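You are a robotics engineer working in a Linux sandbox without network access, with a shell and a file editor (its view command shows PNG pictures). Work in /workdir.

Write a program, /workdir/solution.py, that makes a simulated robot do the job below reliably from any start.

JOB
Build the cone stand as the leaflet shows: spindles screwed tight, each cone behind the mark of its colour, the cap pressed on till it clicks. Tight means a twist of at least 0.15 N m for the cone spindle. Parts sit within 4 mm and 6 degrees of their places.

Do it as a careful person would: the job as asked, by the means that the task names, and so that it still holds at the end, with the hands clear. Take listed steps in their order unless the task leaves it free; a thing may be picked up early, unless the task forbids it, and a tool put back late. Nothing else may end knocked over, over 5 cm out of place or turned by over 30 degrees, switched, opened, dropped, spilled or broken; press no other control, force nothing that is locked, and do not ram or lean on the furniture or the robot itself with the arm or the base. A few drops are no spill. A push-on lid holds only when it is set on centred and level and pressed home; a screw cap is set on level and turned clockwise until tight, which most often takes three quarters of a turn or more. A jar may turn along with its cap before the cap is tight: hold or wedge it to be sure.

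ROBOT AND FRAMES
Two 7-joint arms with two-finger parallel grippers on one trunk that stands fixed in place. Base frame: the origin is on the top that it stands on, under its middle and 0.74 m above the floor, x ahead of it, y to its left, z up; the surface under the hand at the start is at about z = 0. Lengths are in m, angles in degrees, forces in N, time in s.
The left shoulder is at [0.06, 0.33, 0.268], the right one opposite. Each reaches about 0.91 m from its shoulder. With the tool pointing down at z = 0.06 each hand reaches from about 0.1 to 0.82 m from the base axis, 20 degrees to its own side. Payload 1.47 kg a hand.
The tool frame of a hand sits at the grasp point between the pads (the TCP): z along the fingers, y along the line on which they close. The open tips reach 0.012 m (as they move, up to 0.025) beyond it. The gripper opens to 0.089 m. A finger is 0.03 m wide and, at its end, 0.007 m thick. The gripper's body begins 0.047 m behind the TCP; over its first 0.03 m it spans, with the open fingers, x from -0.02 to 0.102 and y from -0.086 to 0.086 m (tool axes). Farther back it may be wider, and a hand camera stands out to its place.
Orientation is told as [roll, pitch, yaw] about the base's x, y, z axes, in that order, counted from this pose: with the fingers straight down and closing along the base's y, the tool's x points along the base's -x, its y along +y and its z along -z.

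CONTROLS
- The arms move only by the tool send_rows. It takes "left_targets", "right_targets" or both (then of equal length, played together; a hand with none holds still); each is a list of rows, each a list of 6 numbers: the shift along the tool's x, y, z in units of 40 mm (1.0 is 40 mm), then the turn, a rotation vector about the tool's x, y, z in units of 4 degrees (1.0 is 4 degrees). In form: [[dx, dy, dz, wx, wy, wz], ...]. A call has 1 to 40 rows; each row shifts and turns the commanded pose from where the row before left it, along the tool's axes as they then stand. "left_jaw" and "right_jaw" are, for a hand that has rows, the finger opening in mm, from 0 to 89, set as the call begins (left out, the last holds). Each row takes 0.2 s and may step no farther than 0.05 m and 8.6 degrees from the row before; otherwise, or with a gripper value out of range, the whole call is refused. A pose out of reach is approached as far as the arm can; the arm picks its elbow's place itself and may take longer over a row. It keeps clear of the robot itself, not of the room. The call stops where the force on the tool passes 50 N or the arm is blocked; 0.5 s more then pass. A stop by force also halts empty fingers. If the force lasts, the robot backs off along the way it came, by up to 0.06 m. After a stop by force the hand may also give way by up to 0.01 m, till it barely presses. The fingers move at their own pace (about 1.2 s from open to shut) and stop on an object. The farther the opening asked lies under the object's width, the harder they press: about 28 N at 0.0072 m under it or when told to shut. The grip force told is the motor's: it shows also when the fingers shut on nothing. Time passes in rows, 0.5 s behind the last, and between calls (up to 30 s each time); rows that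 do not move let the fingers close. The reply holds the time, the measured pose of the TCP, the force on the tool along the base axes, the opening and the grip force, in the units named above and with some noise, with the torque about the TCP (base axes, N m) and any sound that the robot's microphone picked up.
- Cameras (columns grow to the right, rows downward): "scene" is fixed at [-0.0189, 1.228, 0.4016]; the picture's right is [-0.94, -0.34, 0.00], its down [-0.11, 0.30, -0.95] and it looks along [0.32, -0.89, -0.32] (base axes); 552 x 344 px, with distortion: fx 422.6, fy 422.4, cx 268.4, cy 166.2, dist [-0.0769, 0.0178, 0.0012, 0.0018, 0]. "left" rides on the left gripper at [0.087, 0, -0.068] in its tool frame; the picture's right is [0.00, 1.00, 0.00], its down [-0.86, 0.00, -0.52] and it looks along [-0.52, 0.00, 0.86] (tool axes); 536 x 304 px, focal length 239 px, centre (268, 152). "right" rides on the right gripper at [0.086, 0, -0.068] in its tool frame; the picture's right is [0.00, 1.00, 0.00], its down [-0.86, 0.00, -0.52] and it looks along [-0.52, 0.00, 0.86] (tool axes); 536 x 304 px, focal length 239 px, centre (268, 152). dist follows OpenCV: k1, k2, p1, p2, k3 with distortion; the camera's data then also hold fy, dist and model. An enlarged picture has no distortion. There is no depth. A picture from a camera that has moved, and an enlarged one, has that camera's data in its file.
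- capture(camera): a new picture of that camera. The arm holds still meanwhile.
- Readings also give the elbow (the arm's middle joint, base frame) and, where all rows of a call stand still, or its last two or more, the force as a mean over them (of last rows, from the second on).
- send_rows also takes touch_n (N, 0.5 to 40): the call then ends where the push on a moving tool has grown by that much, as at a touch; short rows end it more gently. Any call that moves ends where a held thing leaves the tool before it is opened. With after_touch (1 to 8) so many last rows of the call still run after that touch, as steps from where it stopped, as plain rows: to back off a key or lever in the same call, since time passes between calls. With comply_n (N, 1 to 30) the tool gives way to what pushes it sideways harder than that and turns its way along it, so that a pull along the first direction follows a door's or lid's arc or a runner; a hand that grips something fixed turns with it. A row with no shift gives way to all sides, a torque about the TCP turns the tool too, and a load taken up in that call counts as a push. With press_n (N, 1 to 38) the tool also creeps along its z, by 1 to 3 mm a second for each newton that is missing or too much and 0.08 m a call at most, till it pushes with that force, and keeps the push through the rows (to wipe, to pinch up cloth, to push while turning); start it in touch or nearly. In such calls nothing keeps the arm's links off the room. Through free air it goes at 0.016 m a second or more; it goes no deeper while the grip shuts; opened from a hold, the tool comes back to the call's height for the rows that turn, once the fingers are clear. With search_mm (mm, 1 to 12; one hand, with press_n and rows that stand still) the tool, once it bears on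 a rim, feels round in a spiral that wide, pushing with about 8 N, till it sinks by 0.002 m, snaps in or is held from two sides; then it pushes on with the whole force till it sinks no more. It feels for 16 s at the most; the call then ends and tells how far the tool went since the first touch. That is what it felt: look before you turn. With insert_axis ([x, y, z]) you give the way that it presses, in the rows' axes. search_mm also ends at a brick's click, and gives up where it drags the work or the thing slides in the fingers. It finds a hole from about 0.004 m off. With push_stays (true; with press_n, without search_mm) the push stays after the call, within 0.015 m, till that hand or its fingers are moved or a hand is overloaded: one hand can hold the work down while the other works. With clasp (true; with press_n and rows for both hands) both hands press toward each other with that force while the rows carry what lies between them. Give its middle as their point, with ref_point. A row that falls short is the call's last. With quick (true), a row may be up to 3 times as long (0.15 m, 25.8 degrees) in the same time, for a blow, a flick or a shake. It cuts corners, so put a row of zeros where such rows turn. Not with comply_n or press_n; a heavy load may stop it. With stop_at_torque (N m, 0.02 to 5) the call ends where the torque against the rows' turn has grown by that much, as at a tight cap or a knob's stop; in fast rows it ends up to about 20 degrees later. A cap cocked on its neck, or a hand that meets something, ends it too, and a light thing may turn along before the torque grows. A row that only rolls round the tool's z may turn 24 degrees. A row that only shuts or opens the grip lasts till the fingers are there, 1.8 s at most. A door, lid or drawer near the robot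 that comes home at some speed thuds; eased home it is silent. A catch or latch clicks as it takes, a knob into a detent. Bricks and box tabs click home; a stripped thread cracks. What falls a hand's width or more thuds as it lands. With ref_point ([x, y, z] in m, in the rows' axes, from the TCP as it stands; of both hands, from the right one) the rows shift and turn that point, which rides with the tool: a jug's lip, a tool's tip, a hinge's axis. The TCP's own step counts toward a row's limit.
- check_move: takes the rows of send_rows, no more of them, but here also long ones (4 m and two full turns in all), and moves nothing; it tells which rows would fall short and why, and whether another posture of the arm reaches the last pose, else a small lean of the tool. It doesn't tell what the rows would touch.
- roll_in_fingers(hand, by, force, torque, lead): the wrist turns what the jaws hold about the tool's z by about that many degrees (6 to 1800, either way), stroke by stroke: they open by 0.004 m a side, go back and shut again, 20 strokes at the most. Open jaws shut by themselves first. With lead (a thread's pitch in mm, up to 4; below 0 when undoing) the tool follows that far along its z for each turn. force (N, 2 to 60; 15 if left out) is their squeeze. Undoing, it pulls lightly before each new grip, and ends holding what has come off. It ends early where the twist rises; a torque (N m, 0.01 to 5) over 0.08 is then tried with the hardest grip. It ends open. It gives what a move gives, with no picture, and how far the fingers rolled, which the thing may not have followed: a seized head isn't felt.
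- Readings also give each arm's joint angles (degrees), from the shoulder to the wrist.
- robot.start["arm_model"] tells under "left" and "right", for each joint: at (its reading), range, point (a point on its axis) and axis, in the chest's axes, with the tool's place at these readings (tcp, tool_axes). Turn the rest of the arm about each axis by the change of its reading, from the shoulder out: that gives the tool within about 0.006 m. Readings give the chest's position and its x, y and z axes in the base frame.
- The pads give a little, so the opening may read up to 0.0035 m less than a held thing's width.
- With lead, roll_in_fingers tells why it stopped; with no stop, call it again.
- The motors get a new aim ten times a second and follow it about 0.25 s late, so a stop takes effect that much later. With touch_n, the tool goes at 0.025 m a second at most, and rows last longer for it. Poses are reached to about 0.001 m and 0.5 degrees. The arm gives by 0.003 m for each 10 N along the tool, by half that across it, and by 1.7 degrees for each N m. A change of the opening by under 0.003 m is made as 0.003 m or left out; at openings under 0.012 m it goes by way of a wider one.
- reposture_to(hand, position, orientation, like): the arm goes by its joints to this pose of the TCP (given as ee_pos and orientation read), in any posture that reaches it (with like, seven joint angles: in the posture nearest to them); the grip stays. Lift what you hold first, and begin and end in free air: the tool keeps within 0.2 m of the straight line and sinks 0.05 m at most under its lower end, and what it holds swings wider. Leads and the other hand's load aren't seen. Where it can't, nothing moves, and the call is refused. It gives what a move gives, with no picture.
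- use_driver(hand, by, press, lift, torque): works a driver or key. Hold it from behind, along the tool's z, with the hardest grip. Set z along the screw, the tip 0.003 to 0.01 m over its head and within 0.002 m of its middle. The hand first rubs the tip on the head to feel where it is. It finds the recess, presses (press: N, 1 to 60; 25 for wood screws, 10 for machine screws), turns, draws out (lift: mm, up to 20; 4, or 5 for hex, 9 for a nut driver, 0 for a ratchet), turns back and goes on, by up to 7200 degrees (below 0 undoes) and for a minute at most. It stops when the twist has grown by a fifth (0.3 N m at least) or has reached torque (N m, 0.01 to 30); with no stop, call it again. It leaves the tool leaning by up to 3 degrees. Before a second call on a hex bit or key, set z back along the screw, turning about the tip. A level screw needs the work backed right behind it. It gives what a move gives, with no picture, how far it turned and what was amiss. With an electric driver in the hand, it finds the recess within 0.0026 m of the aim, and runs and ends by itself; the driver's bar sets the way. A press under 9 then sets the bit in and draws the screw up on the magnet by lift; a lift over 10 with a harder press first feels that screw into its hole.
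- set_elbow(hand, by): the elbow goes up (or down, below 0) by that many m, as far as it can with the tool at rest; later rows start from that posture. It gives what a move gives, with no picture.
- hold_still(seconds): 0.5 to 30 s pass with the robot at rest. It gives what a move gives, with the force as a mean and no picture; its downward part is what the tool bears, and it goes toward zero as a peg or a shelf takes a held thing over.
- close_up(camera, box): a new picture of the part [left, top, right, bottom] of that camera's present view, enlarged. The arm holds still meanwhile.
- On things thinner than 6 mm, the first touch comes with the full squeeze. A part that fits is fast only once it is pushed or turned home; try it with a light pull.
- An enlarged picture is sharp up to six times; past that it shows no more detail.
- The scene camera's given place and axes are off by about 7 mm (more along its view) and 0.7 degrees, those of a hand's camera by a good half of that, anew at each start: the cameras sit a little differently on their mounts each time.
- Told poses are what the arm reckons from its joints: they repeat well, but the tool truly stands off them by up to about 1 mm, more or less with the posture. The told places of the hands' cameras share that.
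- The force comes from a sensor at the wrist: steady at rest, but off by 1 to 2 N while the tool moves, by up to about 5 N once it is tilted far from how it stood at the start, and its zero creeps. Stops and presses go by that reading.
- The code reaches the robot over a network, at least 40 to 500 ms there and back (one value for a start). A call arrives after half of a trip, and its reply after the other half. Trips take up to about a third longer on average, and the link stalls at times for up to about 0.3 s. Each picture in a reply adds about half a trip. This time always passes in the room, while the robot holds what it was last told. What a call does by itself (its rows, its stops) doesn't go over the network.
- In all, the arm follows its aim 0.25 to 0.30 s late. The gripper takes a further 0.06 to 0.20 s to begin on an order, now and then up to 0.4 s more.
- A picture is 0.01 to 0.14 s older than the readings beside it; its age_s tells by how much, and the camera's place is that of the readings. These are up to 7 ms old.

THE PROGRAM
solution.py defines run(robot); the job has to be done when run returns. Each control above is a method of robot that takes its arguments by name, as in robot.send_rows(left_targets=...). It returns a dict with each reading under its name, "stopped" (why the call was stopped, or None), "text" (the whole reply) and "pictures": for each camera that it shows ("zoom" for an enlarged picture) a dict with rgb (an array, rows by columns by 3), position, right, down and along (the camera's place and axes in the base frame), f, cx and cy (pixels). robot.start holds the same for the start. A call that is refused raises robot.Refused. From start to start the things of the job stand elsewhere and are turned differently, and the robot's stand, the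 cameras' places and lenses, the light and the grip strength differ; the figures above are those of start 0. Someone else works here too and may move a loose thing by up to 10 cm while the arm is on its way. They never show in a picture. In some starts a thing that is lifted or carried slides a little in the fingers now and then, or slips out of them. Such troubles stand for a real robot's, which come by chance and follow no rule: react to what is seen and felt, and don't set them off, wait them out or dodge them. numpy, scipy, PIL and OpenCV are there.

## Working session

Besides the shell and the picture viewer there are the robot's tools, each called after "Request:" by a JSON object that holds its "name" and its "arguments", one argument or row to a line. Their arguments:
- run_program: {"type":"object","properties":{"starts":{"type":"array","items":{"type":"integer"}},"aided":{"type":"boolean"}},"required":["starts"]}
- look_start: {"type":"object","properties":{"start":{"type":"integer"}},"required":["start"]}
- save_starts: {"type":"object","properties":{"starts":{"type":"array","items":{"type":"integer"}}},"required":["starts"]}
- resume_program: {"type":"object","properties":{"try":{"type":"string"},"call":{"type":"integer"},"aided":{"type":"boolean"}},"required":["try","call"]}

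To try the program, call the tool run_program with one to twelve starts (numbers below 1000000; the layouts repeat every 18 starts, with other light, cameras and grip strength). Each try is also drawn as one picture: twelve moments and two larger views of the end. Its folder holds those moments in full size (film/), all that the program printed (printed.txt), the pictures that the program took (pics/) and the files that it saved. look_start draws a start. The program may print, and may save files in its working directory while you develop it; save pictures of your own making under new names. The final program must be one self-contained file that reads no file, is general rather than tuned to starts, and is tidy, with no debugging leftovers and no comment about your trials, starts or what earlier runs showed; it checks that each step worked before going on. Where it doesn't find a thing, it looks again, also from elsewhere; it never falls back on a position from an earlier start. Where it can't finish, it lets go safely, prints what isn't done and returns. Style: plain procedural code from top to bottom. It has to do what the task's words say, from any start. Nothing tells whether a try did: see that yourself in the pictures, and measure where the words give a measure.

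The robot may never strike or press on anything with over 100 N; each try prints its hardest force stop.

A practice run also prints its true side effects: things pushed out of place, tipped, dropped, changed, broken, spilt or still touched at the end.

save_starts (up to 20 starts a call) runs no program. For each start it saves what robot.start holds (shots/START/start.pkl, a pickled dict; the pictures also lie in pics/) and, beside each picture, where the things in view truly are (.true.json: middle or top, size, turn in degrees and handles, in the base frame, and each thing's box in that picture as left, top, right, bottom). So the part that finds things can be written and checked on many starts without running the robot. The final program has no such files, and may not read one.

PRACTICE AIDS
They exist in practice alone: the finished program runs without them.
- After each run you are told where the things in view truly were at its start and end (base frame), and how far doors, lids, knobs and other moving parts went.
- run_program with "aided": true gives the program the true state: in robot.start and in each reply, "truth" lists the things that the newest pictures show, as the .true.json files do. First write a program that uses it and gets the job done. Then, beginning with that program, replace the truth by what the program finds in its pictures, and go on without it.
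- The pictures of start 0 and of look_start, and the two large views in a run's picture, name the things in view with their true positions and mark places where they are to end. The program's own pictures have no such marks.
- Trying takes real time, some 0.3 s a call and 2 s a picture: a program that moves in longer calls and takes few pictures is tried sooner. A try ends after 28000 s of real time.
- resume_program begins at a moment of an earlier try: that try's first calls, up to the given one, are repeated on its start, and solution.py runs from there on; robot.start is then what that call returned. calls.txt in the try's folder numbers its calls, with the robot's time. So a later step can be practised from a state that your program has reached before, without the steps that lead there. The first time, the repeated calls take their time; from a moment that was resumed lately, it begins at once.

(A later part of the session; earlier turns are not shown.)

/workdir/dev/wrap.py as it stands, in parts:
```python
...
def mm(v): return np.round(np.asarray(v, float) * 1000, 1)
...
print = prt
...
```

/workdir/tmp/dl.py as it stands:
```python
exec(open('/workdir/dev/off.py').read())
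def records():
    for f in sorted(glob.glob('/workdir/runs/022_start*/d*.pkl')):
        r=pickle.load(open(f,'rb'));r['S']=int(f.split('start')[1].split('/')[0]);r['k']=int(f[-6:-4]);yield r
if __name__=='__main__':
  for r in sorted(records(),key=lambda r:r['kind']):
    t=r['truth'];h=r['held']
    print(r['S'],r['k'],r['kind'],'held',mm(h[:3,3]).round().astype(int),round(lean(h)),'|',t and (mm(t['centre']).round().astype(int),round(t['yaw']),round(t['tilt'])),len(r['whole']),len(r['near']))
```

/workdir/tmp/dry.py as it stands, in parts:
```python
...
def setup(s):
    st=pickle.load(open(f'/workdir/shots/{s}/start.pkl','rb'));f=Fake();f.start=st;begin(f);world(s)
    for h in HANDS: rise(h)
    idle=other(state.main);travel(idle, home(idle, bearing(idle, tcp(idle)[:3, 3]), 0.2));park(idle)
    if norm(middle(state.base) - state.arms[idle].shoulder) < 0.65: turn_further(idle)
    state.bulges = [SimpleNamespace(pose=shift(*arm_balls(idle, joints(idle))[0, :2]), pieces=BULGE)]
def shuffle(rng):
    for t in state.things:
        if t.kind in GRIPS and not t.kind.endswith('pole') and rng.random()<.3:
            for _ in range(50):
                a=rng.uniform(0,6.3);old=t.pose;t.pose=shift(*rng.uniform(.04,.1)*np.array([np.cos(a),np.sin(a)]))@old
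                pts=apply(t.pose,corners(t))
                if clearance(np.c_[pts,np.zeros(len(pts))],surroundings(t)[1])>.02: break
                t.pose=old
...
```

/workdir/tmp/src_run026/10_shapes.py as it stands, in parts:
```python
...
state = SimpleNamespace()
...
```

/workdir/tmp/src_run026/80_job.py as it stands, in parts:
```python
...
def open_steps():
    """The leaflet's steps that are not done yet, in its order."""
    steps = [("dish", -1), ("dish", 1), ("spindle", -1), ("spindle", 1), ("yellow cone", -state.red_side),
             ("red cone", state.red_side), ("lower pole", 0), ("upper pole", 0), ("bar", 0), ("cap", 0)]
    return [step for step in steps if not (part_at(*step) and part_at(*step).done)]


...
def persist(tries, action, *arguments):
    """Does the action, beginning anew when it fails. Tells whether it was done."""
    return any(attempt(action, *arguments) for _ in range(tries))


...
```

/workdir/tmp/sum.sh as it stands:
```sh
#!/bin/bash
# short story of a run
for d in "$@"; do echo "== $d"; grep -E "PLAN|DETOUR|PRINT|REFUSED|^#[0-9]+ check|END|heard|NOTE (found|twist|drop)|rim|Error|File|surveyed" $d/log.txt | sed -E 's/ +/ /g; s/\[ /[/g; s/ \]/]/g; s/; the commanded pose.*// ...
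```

Request:
{"name": "run_program", "arguments": {
  "starts": [144,145,147,149,151,152,153,154,156,157,159,160],
  "aided": true
}}

```text
start 144: the program ran to its end; ended at 758 s after 474 calls; force stops 0; side effects: none; picture: runs/027_start144/film.png
truly, at the start (base frame, m): cone dish middle [0.206, 0.694, 0.007], turned -67.0 degrees; thread cone middle [0.378, 0.373, 0.084], turned 3.0 degrees; cone dish middle [0.384, 0.706, 0.007], turned 2.0 degrees; thread cone middle [0.402, 0.495, 0.084], turned 12.0 degrees; lower pole middle [0.385, 0.275, 0.087], turned -90.0 degrees; upper pole middle [0.385, 0.185, 0.094], turned -90.0 degrees; thread guide bar middle [0.231, 0.037, 0.008], turned -13.0 degrees; cone spindle middle [0.326, 0.293, 0.048], turned 1.0 degrees; cone spindle middle [0.274, 0.195, 0.048], turned -2.0 degrees; pole cap middle [0.16, 0.202, 0.009], turned 53.0 degrees; cone stand base middle [0.225, 0.4, 0.026], turned -90.0 degrees; leaflet middle [0.62, 0.361, 0.133], turned -89.0 degrees; base foam middle [0.29, -0.145, 0.012], turned 0.0 degrees; latex layer middle [0.29, -0.233, 0.012], turned 0.0 degrees
truly, at the end (base frame, m): cone dish middle [0.224, 0.485, 0.025], turned -89.0 degrees; thread cone middle [0.224, 0.486, 0.105], turned 51.0 degrees; cone dish middle [0.223, 0.314, 0.025], turned -82.0 degrees; thread cone middle [0.225, 0.315, 0.105], turned -24.0 degrees; lower pole middle [0.224, 0.4, 0.093], turned -90.0 degrees; upper pole middle [0.225, 0.399, 0.222], turned -91.0 degrees; thread guide bar middle [0.225, 0.399, 0.288], turned 89.0 degrees; pole cap middle [0.225, 0.399, 0.305], turned -71.0 degrees
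Trouble: the cap slipped out of the fingers.
Trouble: the cap slipped out of the fingers.

start 145: the program ran to its end; ended at 894 s after 521 calls; force stops 0; side effects: ts pole high is still touched; picture: runs/027_start145/film.png
truly, at the start (base frame, m): cone dish middle [0.12, 0.804, 0.007], turned -10.0 degrees; thread cone middle [0.363, 0.428, 0.084], turned 1.0 degrees; cone dish middle [0.325, 0.795, 0.007], turned 176.0 degrees; thread cone middle [0.388, 0.586, 0.084], turned 14.0 degrees; lower pole middle [0.385, 0.325, 0.087], turned -90.0 degrees; upper pole middle [0.385, 0.235, 0.094], turned -90.0 degrees; thread guide bar middle [0.376, 0.093, 0.008], turned 3.0 degrees; cone spindle middle [0.27, 0.245, 0.048], turned 20.0 degrees; cone spindle middle [0.33, 0.259, 0.01], turned -102.0 degrees; leaflet middle [0.591, 0.408, 0.133], turned -93.0 degrees; cone stand base middle [0.225, 0.45, 0.026], turned -90.0 degrees; base foam middle [0.29, -0.095, 0.012], turned 0.0 degrees; latex layer middle [0.29, -0.183, 0.012], turned 0.0 degrees; pocket spring middle [0.355, -0.274, 0.05], turned 70.0 degrees
truly, at the end (base frame, m): cone dish middle [0.225, 0.536, 0.025], turned -57.0 degrees; thread cone middle [0.225, 0.536, 0.105], turned 87.0 degrees; cone dish middle [0.225, 0.365, 0.025], turned 175.0 degrees; thread cone middle [0.227, 0.365, 0.105], turned -16.0 degrees; lower pole middle [0.225, 0.45, 0.093], turned 90.0 degrees; upper pole middle [0.225, 0.45, 0.222], turned -91.0 degrees; thread guide bar middle [0.376, 0.093, 0.008], turned 3.0 degrees; pole cap middle [0.109, 0.26, 0.009], turned 4.0 degrees; cone stand base middle [0.225, 0.45, 0.026], turned -90.0 degrees; leaflet middle [0.591, 0.408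, 0.133], turned -93.0 degrees
Trouble: the spindle slipped out of the fingers.
Trouble: the spindle has shifted.
Trouble: the yellow cone jams above its place.
Trouble: the lower pole slipped out of the fingers.
Trouble: the lower pole has slid between the fingers, or its place has shifted.
Traceback (most recent call last):
  File "solution.py", line 2521, in run
    else: _run(robot)
          ~~~~^^^^^^^
  File "solution.py", line 2351, in run
    build()
    ~~~~~^^
  File "solution.py", line 2339, in build
    if not persist(12, do_step, *open_steps()[0]):
           ~~~~~~~^^^^^^^^^^^^^^^^^^^^^^^^^^^^^^^
  File "solution.py", line 2312, in persist
    return any(attempt(action, *arguments) for _ in range(tries))
  File "solution.py", line 2312, in <genexpr>
    return any(attempt(action, *arguments) for _ in range(tries))
               ~~~~~~~^^^^^^^^^^^^^^^^^^^^
  File "solution.py", line 29, in attempt
    action(*arguments)
    ~~~~~~^^^^^^^^^^^^
  File "solution.py", line 2479, in outer
    r = inner(*a, **k)
  File "solution.py", line 2301, in do_step
    put_on(kind, side)
    ~~~~~~^^^^^^^^^^^^
  File "solution.py", line 2076, in put_on
    slide_home(hand, goal, entry)
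    ~~~~~~~~~~^^^^^^^^^^^^^^^^^^^
  File "solution.py", line 2029, in slide_home
    lower(hand, max(thing.pose[2, 3] - goal[2, 3], 0) + 0.002, 4)
    ~~~~~^^^^^^^^^^^^^^^^^^^^^^^^^^^^^^^^^^^^^^^^^^^^^^^^^^^^^^^^
  File "solution.py", line 1777, in lower
    return bool(send(hand, poses, touch_n=push)["stopped"])
                ~~~~^^^^^^^^^^^^^^^^^^^^^^^^^^^
  File "solution.py", line 2380, in send
    DROP.left -= way[-1]
TypeError: unsupported operand type(s) for -: 'NoneType' and 'float'

start 147: the program ran to its end; ended at 1078 s after 560 calls; force stops 0; side effects: none; picture: runs/027_start147/film.png
truly, at the start (base frame, m): cone dish middle [0.015, 0.574, 0.007], turned -55.0 degrees; thread cone middle [0.369, 0.407, 0.084], turned -77.0 degrees; cone dish middle [0.283, 0.777, 0.007], turned 18.0 degrees; thread cone middle [0.381, 0.547, 0.084], turned 26.0 degrees; lower pole middle [0.385, 0.325, 0.087], turned -90.0 degrees; upper pole middle [0.385, 0.235, 0.094], turned -90.0 degrees; thread guide bar middle [0.244, 0.079, 0.008], turned 134.0 degrees; cone spindle middle [0.199, 0.198, 0.048], turned 3.0 degrees; cone spindle middle [0.314, 0.221, 0.01], turned -95.0 degrees; pole cap middle [0.235, 0.247, 0.009], turned 19.0 degrees; leaflet middle [0.599, 0.476, 0.133], turned -81.0 degrees; base foam middle [0.29, -0.095, 0.012], turned 0.0 degrees; cone stand base middle [0.225, 0.45, 0.026], turned -90.0 degrees; latex layer middle [0.29, -0.183, 0.012], turned 0.0 degrees; pocket spring middle [0.355, -0.274, 0.05], turned 70.0 degrees
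truly, at the end (base frame, m): cone dish middle [0.225, 0.365, 0.025], turned -101.0 degrees; thread cone middle [0.225, 0.536, 0.105], turned -31.0 degrees; cone dish middle [0.225, 0.535, 0.025], turned -1.0 degrees; thread cone middle [0.225, 0.365, 0.105], turned 1.0 degrees; lower pole middle [0.225, 0.45, 0.093], turned 0.0 degrees; upper pole middle [0.225, 0.451, 0.222], turned 0.0 degrees; thread guide bar middle [0.225, 0.451, 0.288], turned -91.0 degrees; pole cap middle [0.225, 0.451, 0.305], turned -84.0 degrees
Trouble: the dish slipped out of the fingers.
Trouble: the upper pole slipped out of the fingers.
Trouble: the cap slipped out of the fingers.

start 149: the program ran to its end; ended at 642 s after 428 calls; force stops 0; side effects: none; picture: runs/027_start149/film.png
truly, at the start (base frame, m): cone dish middle [0.22, 0.649, 0.007], turned 81.0 degrees; thread cone middle [0.359, 0.376, 0.084], turned 3.0 degrees; cone dish middle [0.384, 0.732, 0.007], turned -24.0 degrees; thread cone middle [0.377, 0.525, 0.084], turned 21.0 degrees; lower pole middle [0.385, 0.275, 0.087], turned -90.0 degrees; upper pole middle [0.385, 0.185, 0.094], turned -90.0 degrees; thread guide bar middle [0.239, 0.03, 0.008], turned -126.0 degrees; cone spindle middle [0.267, 0.187, 0.048], turned 29.0 degrees; cone spindle middle [0.337, 0.203, 0.01], turned -80.0 degrees; pole cap middle [0.069, 0.237, 0.009], turned 9.0 degrees; base foam middle [0.29, -0.145, 0.012], turned 0.0 degrees; cone stand base middle [0.225, 0.4, 0.026], turned -90.0 degrees; latex layer middle [0.29, -0.233, 0.012], turned 0.0 degrees
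truly, at the end (base frame, m): cone dish middle [0.224, 0.485, 0.025], turned 71.0 degrees; thread cone middle [0.226, 0.486, 0.105], turned 41.0 degrees; cone dish middle [0.225, 0.314, 0.025], turned -105.0 degrees; thread cone middle [0.226, 0.315, 0.105], turned -32.0 degrees; lower pole middle [0.225, 0.4, 0.093], turned -90.0 degrees; upper pole middle [0.225, 0.4, 0.222], turned -90.0 degrees; thread guide bar middle [0.225, 0.4, 0.288], turned 89.0 degrees; pole cap middle [0.225, 0.4, 0.305], turned -177.0 degrees
Trouble: the dish is not where it was.

start 151: the program ran to its end; ended at 1053 s after 686 calls; force stops 0; side effects: none; picture: runs/027_start151/film.png
truly, at the start (base frame, m): cone dish middle [0.167, 0.726, 0.007], turned -118.0 degrees; thread cone middle [0.387, 0.422, 0.084], turned 3.0 degrees; cone dish middle [0.351, 0.765, 0.007], turned 136.0 degrees; thread cone middle [0.378, 0.567, 0.084], turned 22.0 degrees; lower pole middle [0.385, 0.325, 0.087], turned -90.0 degrees; upper pole middle [0.385, 0.235, 0.094], turned -90.0 degrees; thread guide bar middle [0.288, 0.095, 0.008], turned 35.0 degrees; cone spindle middle [0.242, 0.254, 0.01], turned -150.0 degrees; cone spindle middle [0.303, 0.247, 0.048], turned 7.0 degrees; leaflet middle [0.583, 0.397, 0.133], turned -91.0 degrees; base foam middle [0.29, -0.095, 0.012], turned 0.0 degrees; cone stand base middle [0.225, 0.45, 0.026], turned -90.0 degrees; latex layer middle [0.29, -0.183, 0.012], turned 0.0 degrees
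truly, at the end (base frame, m): cone dish middle [0.224, 0.535, 0.025], turned -109.0 degrees; thread cone middle [0.225, 0.536, 0.105], turned 34.0 degrees; cone dish middle [0.224, 0.365, 0.025], turned 20.0 degrees; thread cone middle [0.226, 0.365, 0.105], turned 9.0 degrees; lower pole middle [0.224, 0.45, 0.093], turned -90.0 degrees; upper pole middle [0.224, 0.45, 0.222], turned -90.0 degrees; thread guide bar middle [0.224, 0.45, 0.288], turned -91.0 degrees; pole cap middle [0.224, 0.45, 0.305], turned 138.0 degrees
Trouble: the dish slipped out of the fingers.
Trouble: the dish slipped out of the fingers.
Trouble: no clear way for the left hand.
Trouble: no dish is to be seen.
Trouble: the lower pole slipped out of the fingers.
Trouble: the bar jams above its place.

start 152: the program ran to its end; ended at 1140 s after 724 calls; force stops 0; side effects: ts cone was dropped, not set down; ts guide was dropped, not set down; picture: runs/027_start152/film.png
truly, at the start (base frame, m): cone dish middle [0.155, 0.216, 0.007], turned -88.0 degrees; thread cone middle [0.407, -0.18, 0.084], turned -14.0 degrees; cone dish middle [0.399, 0.136, 0.007], turned -99.0 degrees; thread cone middle [0.407, -0.04, 0.084], turned -163.0 degrees; lower pole middle [0.385, -0.275, 0.087], turned -90.0 degrees; upper pole middle [0.385, -0.365, 0.094], turned -90.0 degrees; thread guide bar middle [0.186, -0.532, 0.008], turned 34.0 degrees; cone spindle middle [0.254, -0.362, 0.01], turned 149.0 degrees; cone spindle middle [0.205, -0.414, 0.048], turned 22.0 degrees; pole cap middle [0.109, -0.258, 0.009], turned 29.0 degrees; leaflet middle [0.603, -0.12, 0.133], turned -95.0 degrees; base foam middle [0.29, -0.695, 0.012], turned 0.0 degrees; latex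 layer middle [0.29, -0.783, 0.012], turned 0.0 degrees; pocket spring middle [0.355, -0.874, 0.05], turned 70.0 degrees; cone stand base middle [0.225, -0.15, 0.026], turned -90.0 degrees; pocket spring middle [0.355, -0.958, 0.05], turned 0.0 degrees
truly, at the end (base frame, m): cone dish middle [0.224, -0.235, 0.025], turned 99.0 degrees; thread cone middle [0.228, -0.064, 0.105], turned -108.0 degrees; cone dish middle [0.225, -0.065, 0.025], turned -87.0 degrees; thread cone middle [0.228, -0.235, 0.105], turned 164.0 degrees; lower pole middle [0.225, -0.15, 0.093], turned 0.0 degrees; upper pole middle [0.225, -0.15, 0.222], turned 0.0 degrees; thread guide bar middle [0.226, -0.15, 0.288], turned 89.0 degrees; pole cap middle [0.226, -0.15, 0.305], turned 32.0 degrees
Trouble: the right hand did not get where it should (out of reach).
Trouble: the dish slipped out of the fingers.
Trouble: the right hand did not get where it should (out of reach).
Trouble: the yellow cone slipped out of the fingers.
Trouble: the yellow cone slipped out of the fingers.
Trouble: the lower pole slipped out of the fingers.
Trouble: the bar slipped out of the fingers.

start 153: the program ran to its end; ended at 1053 s after 536 calls; force stops 0; side effects: none; picture: runs/027_start153/film.png
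truly, at the start (base frame, m): cone dish middle [0.208, 0.749, 0.007], turned -112.0 degrees; thread cone middle [0.359, 0.389, 0.084], turned 3.0 degrees; cone dish middle [0.409, 0.737, 0.007], turned -56.0 degrees; thread cone middle [0.418, 0.532, 0.084], turned -178.0 degrees; lower pole middle [0.385, 0.275, 0.087], turned -90.0 degrees; upper pole middle [0.385, 0.185, 0.094], turned -90.0 degrees; thread guide bar middle [0.14, 0.026, 0.008], turned 51.0 degrees; cone spindle middle [0.277, 0.175, 0.01], turned 169.0 degrees; leaflet middle [0.604, 0.403, 0.133], turned -93.0 degrees; base foam middle [0.29, -0.145, 0.012], turned 0.0 degrees; cone stand base middle [0.225, 0.4, 0.026], turned -90.0 degrees; latex layer middle [0.29, -0.233, 0.012], turned 0.0 degrees; pocket spring middle [0.355, -0.324, 0.05], turned 70.0 degrees
truly, at the end (base frame, m): cone dish middle [0.225, 0.315, 0.025], turned 158.0 degrees; thread cone middle [0.226, 0.485, 0.105], turned -108.0 degrees; cone dish middle [0.224, 0.486, 0.025], turned -62.0 degrees; thread cone middle [0.226, 0.315, 0.105], turned 134.0 degrees; lower pole middle [0.225, 0.4, 0.093], turned 0.0 degrees; upper pole middle [0.225, 0.4, 0.222], turned -1.0 degrees; thread guide bar middle [0.226, 0.4, 0.288], turned -91.0 degrees; pole cap middle [0.225, 0.4, 0.305], turned -41.0 degrees
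Trouble: the dish slipped out of the fingers.
Trouble: the yellow cone slipped out of the fingers.
Trouble: the yellow cone slipped out of the fingers.
Trouble: the lower pole slipped out of the fingers.
Trouble: the upper pole has slid between the fingers, or its place has shifted.
Trouble: the bar slipped out of the fingers.

start 154: the program ran to its end; ended at 1679 s after 782 calls; force stops 0; side effects: none; picture: runs/027_start154/film.png
truly, at the start (base frame, m): cone dish middle [0.09, 0.084, 0.007], turned -130.0 degrees; thread cone middle [0.393, -0.065, 0.084], turned 41.0 degrees; cone dish middle [0.219, 0.199, 0.007], turned 170.0 degrees; thread cone middle [0.301, 0.03, 0.084], turned 65.0 degrees; lower pole middle [0.467, -0.134, 0.087], turned -45.0 degrees; upper pole middle [0.53, -0.198, 0.094], turned -45.0 degrees; thread guide bar middle [0.596, -0.335, 0.008], turned 55.0 degrees; cone spindle middle [0.423, -0.273, 0.01], turned -102.0 degrees; cone spindle middle [0.495, -0.251, 0.01], turned -41.0 degrees; pole cap middle [0.288, -0.386, 0.009], turned 27.0 degrees; leaflet middle [0.549, 0.066, 0.133], turned -48.0 degrees; cone stand base middle [0.265, -0.159, 0.026], turned -45.0 degrees; base foam middle [0.696, -0.499, 0.012], turned 45.0 degrees
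truly, at the end (base frame, m): cone dish middle [0.325, -0.22, 0.025], turned -83.0 degrees; thread cone middle [0.205, -0.098, 0.105], turned 54.0 degrees; cone dish middle [0.205, -0.099, 0.025], turned 148.0 degrees; thread cone middle [0.326, -0.222, 0.105], turned -62.0 degrees; lower pole middle [0.265, -0.159, 0.093], turned -135.0 degrees; upper pole middle [0.266, -0.159, 0.222], turned -45.0 degrees; thread guide bar middle [0.265, -0.159, 0.288], turned -46.0 degrees; pole cap middle [0.266, -0.159, 0.305], turned -11.0 degrees
Trouble: the dish is not where it was.
Trouble: no clear way for the right hand.
Trouble: the spindle has shifted.
Trouble: the red cone slipped out of the fingers.
Trouble: the right hand did not get where it should (stopped in row 1 (right hand): the held thing left the tool; the commanded pose is now the measured one).
Trouble: the red cone slipped out of the fingers.
Trouble: the red cone slipped out of the fingers.
Trouble: the arm cannot come at the red cone that way.
Trouble: the arm cannot come at the red cone that way.
Trouble: the arm cannot come at the red cone that way.
Trouble: the arm cannot come at the red cone that way.
Trouble: the arm cannot come at the red cone that way.
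Trouble: the fingers cannot get behind the red cone.
Trouble: the red cone jams above its place.

start 156: the program ran to its end; ended at 728 s after 333 calls; force stops 0; side effects: none; picture: runs/027_start156/film.png
truly, at the start (base frame, m): cone dish middle [0.146, 0.704, 0.007], turned 106.0 degrees; thread cone middle [0.382, 0.453, 0.084], turned -20.0 degrees; cone dish middle [0.436, 0.805, 0.007], turned 126.0 degrees; thread cone middle [0.395, 0.596, 0.084], turned -165.0 degrees; lower pole middle [0.385, 0.325, 0.087], turned -90.0 degrees; upper pole middle [0.385, 0.235, 0.094], turned -90.0 degrees; thread guide bar middle [0.362, 0.122, 0.008], turned 17.0 degrees; cone spindle middle [0.254, 0.235, 0.01], turned 145.0 degrees; cone spindle middle [0.332, 0.24, 0.01], turned 99.0 degrees; pole cap middle [0.149, 0.218, 0.009], turned -35.0 degrees; leaflet middle [0.607, 0.482, 0.133], turned -96.0 degrees; base foam middle [0.29, -0.095, 0.012], turned 0.0 degrees; latex layer middle [0.29, -0.183, 0.012], turned 0.0 degrees; cone stand base middle [0.225, 0.45, 0.026], turned -90.0 degrees; pocket spring middle [0.355, -0.274, 0.05], turned 70.0 degrees
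truly, at the end (base frame, m): cone dish middle [0.224, 0.535, 0.025], turned 87.0 degrees; thread cone middle [0.382, 0.453, 0.084], turned -20.0 degrees; cone dish middle [0.264, 0.617, 0.017], turned 128.0 degrees; thread cone middle [0.407, 0.603, 0.084], turned 178.0 degrees; lower pole middle [0.385, 0.325, 0.087], turned -90.0 degrees; upper pole middle [0.385, 0.235, 0.094], turned -90.0 degrees; thread guide bar middle [0.362, 0.122, 0.008], turned 17.0 degrees; cone spindle middle [0.254, 0.235, 0.01], turned 145.0 degrees; cone spindle middle [0.332, 0.24, 0.01], turned 99.0 degrees; pole cap middle [0.149, 0.218, 0.009], turned -35.0 degrees
Trouble: the dish slipped out of the fingers.
Trouble: the fingers met something on the way to the dish.
Trouble: the fingers met something on the way to the dish.
Trouble: the fingers met something on the way to the dish.
Trouble: the fingers met something on the way to the dish.
Trouble: the fingers met something on the way to the dish.
Trouble: the fingers met something on the way to the dish.
Trouble: the dish is not where it was.
Trouble: there is no way to take the dish.
Trouble: the fingers met something on the way to the dish.
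Trouble: the fingers met something on the way to the dish.
Trouble: the fingers met something on the way to the dish.
Not done: the dish on the second stud.
Not done: the spindle on the first stud.
Not done: the spindle on the second stud.
Not done: the yellow cone on the first stud.
Not done: the red cone on the second stud.
Not done: the lower pole.
Not done: the upper pole.
Not done: the bar.
Not done: the cap.

start 157: the program ran to its end; ended at 985 s after 572 calls; force stops 0; side effects: none; picture: runs/027_start157/film.png
truly, at the start (base frame, m): cone dish middle [0.061, 0.763, 0.007], turned -124.0 degrees; thread cone middle [0.416, 0.425, 0.084], turned -9.0 degrees; cone dish middle [0.3, 0.8, 0.007], turned -43.0 degrees; thread cone middle [0.4, 0.567, 0.084], turned 30.0 degrees; lower pole middle [0.385, 0.325, 0.087], turned -90.0 degrees; upper pole middle [0.385, 0.235, 0.094], turned -90.0 degrees; thread guide bar middle [0.159, 0.088, 0.008], turned -88.0 degrees; cone spindle middle [0.247, 0.21, 0.01], turned 83.0 degrees; cone spindle middle [0.343, 0.25, 0.01], turned -88.0 degrees; pole cap middle [0.292, 0.234, 0.009], turned 2.0 degrees; base foam middle [0.29, -0.095, 0.012], turned 0.0 degrees; cone stand base middle [0.225, 0.45, 0.026], turned -90.0 degrees; latex layer middle [0.29, -0.183, 0.012], turned 0.0 degrees; leaflet middle [0.613, 0.417, 0.133], turned -95.0 degrees; pocket spring middle [0.355, -0.274, 0.05], turned 70.0 degrees
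truly, at the end (base frame, m): cone dish middle [0.225, 0.364, 0.025], turned 161.0 degrees; thread cone middle [0.226, 0.536, 0.105], turned 18.0 degrees; cone dish middle [0.224, 0.535, 0.025], turned -56.0 degrees; thread cone middle [0.224, 0.362, 0.105], turned -10.0 degrees; lower pole middle [0.225, 0.45, 0.093], turned 0.0 degrees; upper pole middle [0.225, 0.45, 0.222], turned -90.0 degrees; thread guide bar middle [0.224, 0.45, 0.288], turned -91.0 degrees; pole cap middle [0.225, 0.45, 0.305], turned 116.0 degrees
Trouble: the bar slipped out of the fingers.
Trouble: the bar slipped out of the fingers.
Trouble: the bar slipped out of the fingers.

start 159: the program ran to its end; ended at 1293 s after 671 calls; force stops 0; side effects: none; picture: runs/027_start159/film.png
truly, at the start (base frame, m): cone dish middle [0.109, 0.684, 0.007], turned -100.0 degrees; thread cone middle [0.375, 0.414, 0.084], turned -105.0 degrees; cone dish middle [0.393, 0.767, 0.007], turned -145.0 degrees; thread cone middle [0.375, 0.56, 0.084], turned 25.0 degrees; lower pole middle [0.385, 0.325, 0.087], turned -90.0 degrees; upper pole middle [0.385, 0.235, 0.094], turned -90.0 degrees; thread guide bar middle [0.247, 0.142, 0.008], turned -176.0 degrees; cone spindle middle [0.231, 0.25, 0.01], turned -151.0 degrees; cone spindle middle [0.329, 0.204, 0.048], turned 20.0 degrees; pole cap middle [0.194, 0.192, 0.009], turned -22.0 degrees; base foam middle [0.29, -0.095, 0.012], turned 0.0 degrees; cone stand base middle [0.225, 0.45, 0.026], turned -90.0 degrees; latex layer middle [0.29, -0.183, 0.012], turned 0.0 degrees; pocket spring middle [0.355, -0.274, 0.05], turned 70.0 degrees
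truly, at the end (base frame, m): cone dish middle [0.225, 0.534, 0.025], turned 21.0 degrees; thread cone middle [0.226, 0.536, 0.105], turned -73.0 degrees; cone dish middle [0.225, 0.364, 0.025], turned -152.0 degrees; thread cone middle [0.226, 0.365, 0.105], turned 1.0 degrees; lower pole middle [0.225, 0.45, 0.093], turned 0.0 degrees; upper pole middle [0.225, 0.451, 0.222], turned -90.0 degrees; thread guide bar middle [0.226, 0.451, 0.288], turned 89.0 degrees; pole cap middle [0.225, 0.451, 0.305], turned 99.0 degrees
Trouble: the dish slipped out of the fingers.
Trouble: the yellow cone is not where it was.
Trouble: the bar slipped out of the fingers.
Trouble: the bar slipped out of the fingers.

start 160: the program ran to its end; ended at 1105 s after 651 calls; force stops 0; side effects: none; picture: runs/027_start160/film.png
truly, at the start (base frame, m): cone dish middle [0.163, 0.726, 0.007], turned 134.0 degrees; thread cone middle [0.383, 0.429, 0.084], turned -3.0 degrees; cone dish middle [0.388, 0.741, 0.007], turned 95.0 degrees; thread cone middle [0.382, 0.568, 0.084], turned 39.0 degrees; lower pole middle [0.385, 0.325, 0.087], turned -90.0 degrees; upper pole middle [0.385, 0.235, 0.094], turned -90.0 degrees; thread guide bar middle [0.399, 0.143, 0.008], turned 146.0 degrees; cone spindle middle [0.248, 0.258, 0.01], turned -23.0 degrees; cone spindle middle [0.321, 0.259, 0.01], turned 54.0 degrees; pole cap middle [0.176, 0.216, 0.009], turned 3.0 degrees; leaflet middle [0.586, 0.442, 0.133], turned -95.0 degrees; base foam middle [0.29, -0.095, 0.012], turned 0.0 degrees; cone stand base middle [0.225, 0.45, 0.026], turned -90.0 degrees; latex layer middle [0.29, -0.183, 0.012], turned 0.0 degrees; pocket spring middle [0.355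, -0.274, 0.05], turned 70.0 degrees
truly, at the end (base frame, m): cone dish middle [0.225, 0.535, 0.025], turned 117.0 degrees; thread cone middle [0.225, 0.535, 0.105], turned 23.0 degrees; cone dish middle [0.225, 0.364, 0.025], turned 94.0 degrees; thread cone middle [0.228, 0.367, 0.105], turned 7.0 degrees; lower pole middle [0.225, 0.45, 0.093], turned 0.0 degrees; upper pole middle [0.226, 0.451, 0.222], turned 90.0 degrees; thread guide bar middle [0.226, 0.451, 0.288], turned -91.0 degrees; pole cap middle [0.226, 0.451, 0.305], turned -51.0 degrees
Trouble: the spindle slipped out of the fingers.
Trouble: the red cone slipped out of the fingers.
Trouble: the upper pole slipped out of the fingers.
Trouble: the upper pole slipped out of the fingers.
Trouble: the cap slipped out of the fingers.
```

```bash
cd /workdir; W=200 tmp/sum.sh runs/027_start156 | head -50; grep -E "match" runs/027_start156/log.txt | sed -n '20,45p' | cut -c1-140
```

```text
== runs/027_start156
CHECKPOINT 45 surveyed real 221
NOTE drop dish at [335.3 606.1 226.]
PRINT Trouble: the dish slipped out of the fingers.
NOTE found candidates dish [324.3 580.4 20.] [([262.0, 617.0, 17.0], np.float64(0.63)), ([262.0, 617.0, 17.0], np.float64(0.62)), ([262.0, 617.0, 17.0], np.float64(0.62)), ([262.0, 617.0, 17.0], np.fl
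NOTE found middle [262.1 616.6 14.4] lean 15 truth ([262.0, 617.0, 17.0], 128.0, 165)
NOTE found dish [261.2 615.1 7.6] lean 15
PLAN pick dish left tilt 0 cost 2.9 at [261.2 615.1 7.6] lean 15 [-39. 3. -17. 130. 2. 62. 3.]
PRINT Trouble: the fingers met something on the way to the dish.
PLAN pick dish left tilt 0 cost 4.8 at [261.7 615.8 7.6] lean 15 [-40. 3. -16. 130. 2. 62. 63.]
PRINT Trouble: the fingers met something on the way to the dish.
PLAN pick dish left tilt 0 cost 6.1 at [260.7 615.2 7.6] lean 15 [-40. 3. -16. 130. 2. 62. -57.]
PRINT Trouble: the fingers met something on the way to the dish.
PLAN pick dish left tilt 0 cost 7.2 at [261.7 614.5 7.6] lean 15 [-72. 3. 16. 130. 1. 62. -115.]
PRINT Trouble: the fingers met something on the way to the dish.
PLAN pick dish left tilt 0 cost 8.4 at [261.4 613.6 7.6] lean 15 [-35. 3. -21. 130. 2. 62. 123.]
PRINT Trouble: the fingers met something on the way to the dish.
PLAN pick dish left tilt 0 cost 10.0 at [260.7 614.1 7.6] lean 15 [-37. 3. -19. 130. 2. 62. 3.]
PRINT Trouble: the fingers met something on the way to the dish.
PLAN pick dish left tilt -30 cost 10.9 at [262.3 614.9 7.6] lean 15 [-72. 24. -1. 109. 19. 83. 42.]
PRINT Trouble: the dish is not where it was.
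NOTE found candidates dish [263.2 616.5 20.] [([263.0, 616.0, 17.0], np.float64(0.63)), ([263.0, 616.0, 17.0], np.float64(0.63)), ([263.0, 616.0, 17.0], np.float64(0.63)), ([263.0, 616.0, 17.0], np.fl
NOTE found middle [263.6 617. 17.8] lean 165 truth ([263.0, 617.0, 17.0], 128.0, 165)
NOTE found dish [264.4 618.7 24.6] lean 165
DETOUR to [406.4 602.4 0.] lean 0 cost 0.4 [-34. -3. -4. 128. -0. 55. -18.]
DETOUR to [406.4 602.4 0.] lean 0 cost 0.5 [-38. 5. -0. 117. 0. 68. 2.]
PRINT Trouble: there is no way to take the dish.
NOTE found candidates dish [263.6 617. 20.] [([263.0, 616.0, 17.0], np.float64(0.64)), ([263.0, 616.0, 17.0], np.float64(0.64)), ([263.0, 616.0, 17.0], np.float64(0.64)), ([263.0, 616.0, 17.0], np.flo
NOTE found middle [263.3 615.7 14.] lean 15 truth ([263.0, 617.0, 17.0], 128.0, 165)
NOTE found dish [262.4 614.1 7.3] lean 15
PLAN pick dish left tilt -10 cost 12.0 at [262.4 614.1 7.3] lean 15 [-46. -5. -4. 139. -6. 55. -126.]
PRINT Trouble: the fingers met something on the way to the dish.
PLAN pick dish left tilt -10 cost 13.8 at [262.1 613.9 7.3] lean 15 [-58. -6. -2. 140. 8. 53. 136.]
PRINT Trouble: the fingers met something on the way to the dish.
PLAN pick dish left tilt 0 cost 15.0 at [261.4 614.2 7.3] lean 15 [-63. 3. 7. 130. 1. 62. -56.]
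PRINT Trouble: the fingers met something on the way to the dish.
PRINT Not done: the dish on the second stud.
PRINT Not done: the spindle on the first stud.
PRINT Not done: the spindle on the second stud.
PRINT Not done: the yellow cone on the first stud.
PRINT Not done: the red cone on the second stud.
PRINT Not done: the lower pole.
PRINT Not done: the upper pole.
PRINT Not done: the bar.
PRINT Not done: the cap.
END real 1369 calls 333 views 95
   match o19 v36 dish sup 0.69 n 100 share 0.77 d [ 0.3  0.5 -0. ] [-0. -0. -0.] at [261.7 615.8   7.6]
   match o20 v38 dish sup 0.64 n 106 share 0.87 d [-1.1 -0.6 -0. ] [ 0. -0.  0.] at [260.5 615.1   7.6]
   match o21 v39 dish sup 0.64 n 100 share 0.77 d [ 0.1  0.1 -0. ] [-0. -0. -0.] at [260.7 615.2   7.6]
   match o22 v41 dish sup 0.65 n 106 share 0.87 d [ 0.7 -1.6 -0. ] [-0. -0. -0.] at [261.4 613.7   7.6]
   match o23 v42 dish sup 0.61 n 100 share 0.77 d [0.3 0.8 0. ] [ 0.  0. -0.] at [261.7 614.5   7.6]
   match o24 v44 dish sup 0.83 n 106 share 0.87 d [-0.9 -1.  -0. ] [-0. -0. -0.] at [260.8 613.5   7.6]
   match o25 v45 dish sup 0.65 n 99 share 0.76 d [ 0.5  0.1 -0. ] [ 0.  0. -0.] at [261.4 613.6   7.6]
   match o26 v47 dish sup 0.61 n 106 share 0.87 d [-0.4  0.7 -0. ] [-0. -0. -0.] at [261.  614.3   7.6]
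   match o27 v48 dish sup 0.64 n 99 share 0.76 d [-0.3 -0.1  0. ] [-0. -0. -0.] at [260.7 614.1   7.6]
   match o28 v50 dish sup 0.72 n 105 share 0.88 d [1.8 0.8 0. ] [ 0.  0. -0.] at [262.4 614.9   7.6]
   match o29 v51 dish sup 0.62 n 100 share 0.77 d [-0.1  0.1  0. ] [ 0.  0. -0.] at [262.3 614.9   7.6]
   match o30 v53 dish sup 0.36 n 110 share 0.85 d [-0.5  0.1 -0. ] [-0. -0. -0.] at [261.8 615.1   7.6]
   match o31 v54 dish sup 0.15 n 33 share 0.25 d [-0.2  0.5 -5.3] [0.3 1.  0. ] at [225.9 365.7  12.7]
   match o32 v55 dish sup 0.00 n 90 share 0.78 d [-0.  0.  0.] [0. 0. 0.] at [225.4 365.6  18. ]
   match o33 v56 dish sup 0.00 n 81 share 0.69 d [-0.  0.  0.] [0. 0. 0.] at [225.4 365.6  18. ]
   match o34 v65 red cone sup 0.82 n 191 share 0.85 d [2.5 0.8 0. ] [ 0.  0. -0.] at [396.6 596.4   0. ]
   match o35 v66 red cone sup 0.79 n 178 share 0.84 d [0.2 0.2 0. ] [ 0.  0. -0.] at [396.8 596.6   0. ]
   match o36 v67 red cone sup 0.70 n 141 share 0.68 d [-0.3 -0.2  0. ] [ 0.  0. -0.] at [396.5 596.4   0. ]
   match o37 v68 red cone sup 0.96 n 114 share 0.56 d [0.6 0.  0.4] [ 0.1 -0.3  0. ] at [406.7 602.2  39.6]
   match o38 v69 red cone sup 0.84 n 191 share 0.85 d [-0.   0.1  0. ] [0. 0. 0.] at [406.5 602.3   0. ]
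   match o39 v71 red cone sup 0.79 n 176 share 0.85 d [-0.2 -0.2  0. ] [0. 0. 0.] at [406.3 602.1   0. ]
   match o40 v72 red cone sup 0.78 n 169 share 0.86 d [-0.3 -0.3  0. ] [0. 0. 0.] at [406.  601.7   0. ]
   match o41 v74 red cone sup 0.92 n 114 share 0.58 d [0.5 0.1 0.4] [-0.1 -0.1  0. ] at [407.6 602.4  39.4]
   match o42 v75 red cone sup 0.85 n 177 share 0.85 d [0.6 0.3 0. ] [0. 0. 0.] at [407.7 602.8   0. ]
   match o43 v76 dish sup 0.07 n 81 share 0.62 d [-0.5 -0.6  3.2] [-1.1 -0.1  0. ] at [224.9 366.1  21.2]
   match o44 v77 dish sup 0.00 n 90 share 0.78 d [-0.  0.  0.] [0. 0. 0.] at [225.4 365.6  18. ]
```

View /workdir/runs/027_start156/film.png

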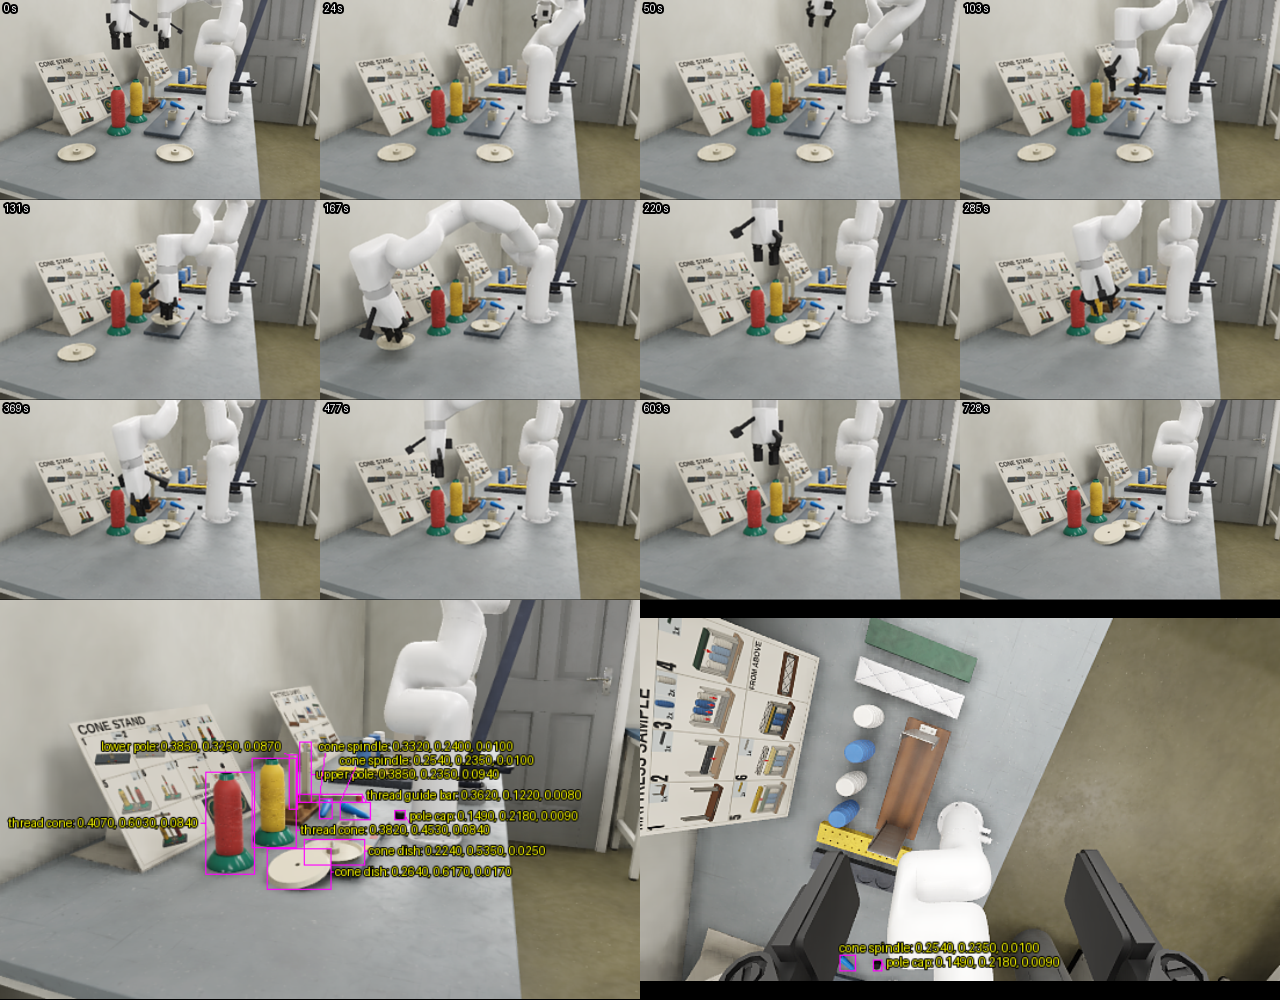

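```bash
cd /workdir && echo natural; for d in runs/019_* runs/020_* runs/021_* runs/024_* runs/026_*; do grep -h "slipped out" $d/log.txt | sed -E 's/.*Trouble: the (.*) slipped.*/\1/'; done | sort | uniq -c; ls -d runs/019_* runs/020_* runs/021_* runs/024_* runs/026_* | wc -l; echo injected; for d in runs/023_* runs/027_*; do grep -hE "NOTE drop dish" -A40 $d/log.txt | grep -E "NOTE drop dish|NOTE found middle" | head -4 | cut -c1-120; done; python3 - <<'EOF'
__name__='x'
exec(open('/workdir/tmp/dl.py').read())
for r in records():
    if r['kind']=='dish': print(r['S'],mm(r['held'][:3,3]),r['truth']['centre'],r['truth']['tilt'])
EOF
```

```text
natural
      1 bar
      8 dish
      2 lower pole
      3 spindle
42
injected
NOTE drop dish at [225.8 316.5 121. ]
NOTE drop dish at [383.  703.6  48. ]
NOTE found middle [384.4 703.9   7.6] lean 1 truth ([384.0, 704.0, 7.0], 3.0, 0)
NOTE drop dish at [333.  769.  188.9]
NOTE found middle [330.6 769.2   7. ] lean 0 truth ([331.0, 769.0, 7.0], 169.0, 0)
NOTE drop dish at [368.4 598.3 224.6]
NOTE found middle [264.9 728.3   3.7] lean 1 truth ([265.0, 728.0, 7.0], -65.0, 180)
NOTE drop dish at [283.5 616.2 223.3]
NOTE found middle [271.8 604.8  23.9] lean 19 truth ([272.0, 605.0, 24.0], 16.0, 19)
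NOTE drop dish at [271.8 609.4  63.9]
NOTE found middle [273.1 607.1  22.9] lean 18 truth ([274.0, 607.0, 23.0], 22.0, 18)
NOTE drop dish at [200.5 461.8 101.6]
NOTE drop dish at [288.4  -4.9 172.1]
NOTE found middle [312.9 -26.7  26.1] lean 162 truth ([312.0, -27.0, 22.0], -85.0, 17)
NOTE drop dish at [225.2 364.8  96.9]
NOTE drop dish at [227.9 549.   94.8]
NOTE found middle [235.  611.3  22.9] lean 17 truth ([234.0, 611.0, 22.0], -134.0, 17)
NOTE drop dish at [222.7 491.  129.7]
NOTE drop dish at [269.  -49.6 123.1]
NOTE found middle [311.  -49.2  24.6] lean 19 truth ([311.0, -50.0, 24.0], -56.0, 19)
NOTE drop dish at [224.2 315.6 121. ]
NOTE drop dish at [335.3 606.1 226. ]
NOTE found middle [262.1 616.6  14.4] lean 15 truth ([262.0, 617.0, 17.0], 128.0, 165)
NOTE drop dish at [194.6 560.9  93.4]
NOTE found middle [194.7 562.   41. ] lean 17 truth ([194.0, 561.0, 40.0], -131.0, 17)
86 [224.9 485.4  63.5] [0.225, 0.486, 0.025] 0
86 [205.3 678.7 124.2] [0.204, 0.676, 0.007] 0
86 [225.7 316.   86.7] [0.226, 0.315, 0.025] 0
```

```bash
cd /workdir && cat tmp/t3.py | head -40; cat > tmp/dh.py <<'EOF'
# dish carry heights per layout
src=open('/workdir/tmp/dry.py').read().split('for s in eval(sys.argv[1]):')[0]
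exec(src)
HS=[]
_crossing=crossing
def crossing(hand,goal,angles,lowest):
    w=_crossing(hand,goal,angles,lowest)
    if state.loads[hand] and w:
        l=state.loads[hand]
        HS.append((l.thing.kind[:4],int(1000*max((p@inv(l.grasp))[2,3] for p in w.poses)),int(1000*(w.height/50-w.cost)) if hasattr(w,'cost') else 0))
    return w
for s in eval(sys.argv[1]):
    t0=time.time();setup(s);HS.clear()
    if len(sys.argv)>3: shuffle(np.random.default_rng(int(sys.argv[3])+s*100))
    for st in open_steps()[:int(sys.argv[2])]: persist(3,do_step,*st)
    print('layout',s,HS,round(time.time()-t0),flush=True)
EOF
(python3 tmp/dh.py "range(0,9)" 2 > tmp/h1.txt 2>&1 & python3 tmp/dh.py "range(9,18)" 2 > tmp/h2.txt 2>&1; wait); cat tmp/h1.txt tmp/h2.txt
```

```text
exec(open('/workdir/dev/off.py').read())
def show(p,what):
    k=p.pickup;pose=thing.pose@k.grasp
    print(f'   {thing.kind} {what} {k.hand[0]} cost {k.cost:.1f}/{p.cost:.1f} tilt {k.tilt} slant {lean(pose@DOWN):.0f} roll {np.degrees(np.arcsin(pose[2,1])):.0f} tip {apply(k.grasp,[0,0,.025])[2]*1e3:.0f} open {k.opening*1e3:.0f} q',k.angles.round().astype(int),'->',p.angles.round().astype(int),mm(p.goal[:2,3]) if what!='direct' else '')
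def world(s):
    st=pickle.load(open(f'/workdir/shots/{s}/start.pkl','rb'))
    state.reading=st;state.arms={h:straight_arm(st['arm_model'][h],st['chest position']) for h in HANDS};state.loads=dict.fromkeys(HANDS)
    state.things=truth_things(s);state.base=all_of('base')[0]
    lf=all_of('leaflet')
    if lf: state.things.append(new_thing('backdrop',shift(*lf[0].pose[:2,3])@turn(z=heading(state.base.pose[:,0]))))
    state.main='left' if state.base.pose[1,3]>0 else 'right';state.red_side=1
    state.area=kit_area()
def pick(t,p):
    global thing
    thing=t;state.loads[p.hand]=None
def set_down(h,p):
    show(p,'stand' if lean(p.goal)<5 else 'lie');thing.pose=p.goal;thing.detours+=1
if __name__=='__main__':
  for s in eval(sys.argv[1]):
    world(s)
    print('layout',s,[(t.kind,mm(middle(t)[:2]).round().tolist(),round(lean(t.pose))) for t in state.things if t.kind in('spindle','cap')]);t0=time.time()
    make_room('bar');make_room('cap')
    for kind,side in open_steps():
        try:p=take_part(kind,side)
        except Failed as e: print('   FAIL',e);continue
        if p.cost>3.2 or lean(thing.pose)>30:show(p,'direct')
        thing.pose,thing.carrier,thing.side=p.goal,carrier_of(kind),side
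        if kind=='spindle':
            q=[c for c in pickups(thing) if c.hand==state.main and c.tilt==0]
            if not q or q[0].cost>3:print('      tighten',q and (round(q[0].cost,1),q[0].angles.round()))
    print('   time',round(time.time()-t0,1),flush=True)
layout 0 [('dish', 98, 37), ('dish', 137, 34)] 11
layout 1 [('dish', 99, 36), ('dish', 155, 34)] 11
layout 2 [('dish', 87, 36), ('dish', 238, 47)] 11
layout 3 [('dish', 92, 36), ('dish', 93, 36)] 10
layout 4 [('dish', 94, 31), ('dish', 117, 37)] 11
layout 5 [('dish', 87, 32), ('dish', 216, 34)] 11
layout 6 [('dish', 92, 36), ('dish', 92, 33)] 10
layout 7 [('dish', 101, 36), ('dish', 101, 34)] 10
      narrow 27.5 [399.  136.  314.4]
layout 8 [('dish', 92, 36), ('dish', 125, 36)] 12
layout 9 [('dish', 109, 36), ('dish', 173, 32)] 11
layout 10 [('dish', 103, 32), ('dish', 122, 30)] 12
layout 11 [('dish', 87, 36), ('dish', 234, 34)] 12
layout 12 [('dish', 87, 36), ('dish', 223, 31)] 11
layout 13 [('dish', 98, 36), ('dish', 102, 30)] 10
layout 14 [('dish', 87, 36), ('dish', 170, 30)] 11
layout 15 [('dish', 106, 36), ('dish', 92, 33)] 10
layout 16 [('dish', 87, 36), ('dish', 140, 31)] 11
layout 17 [('dish', 87, 36), ('dish', 202, 38)] 11
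```

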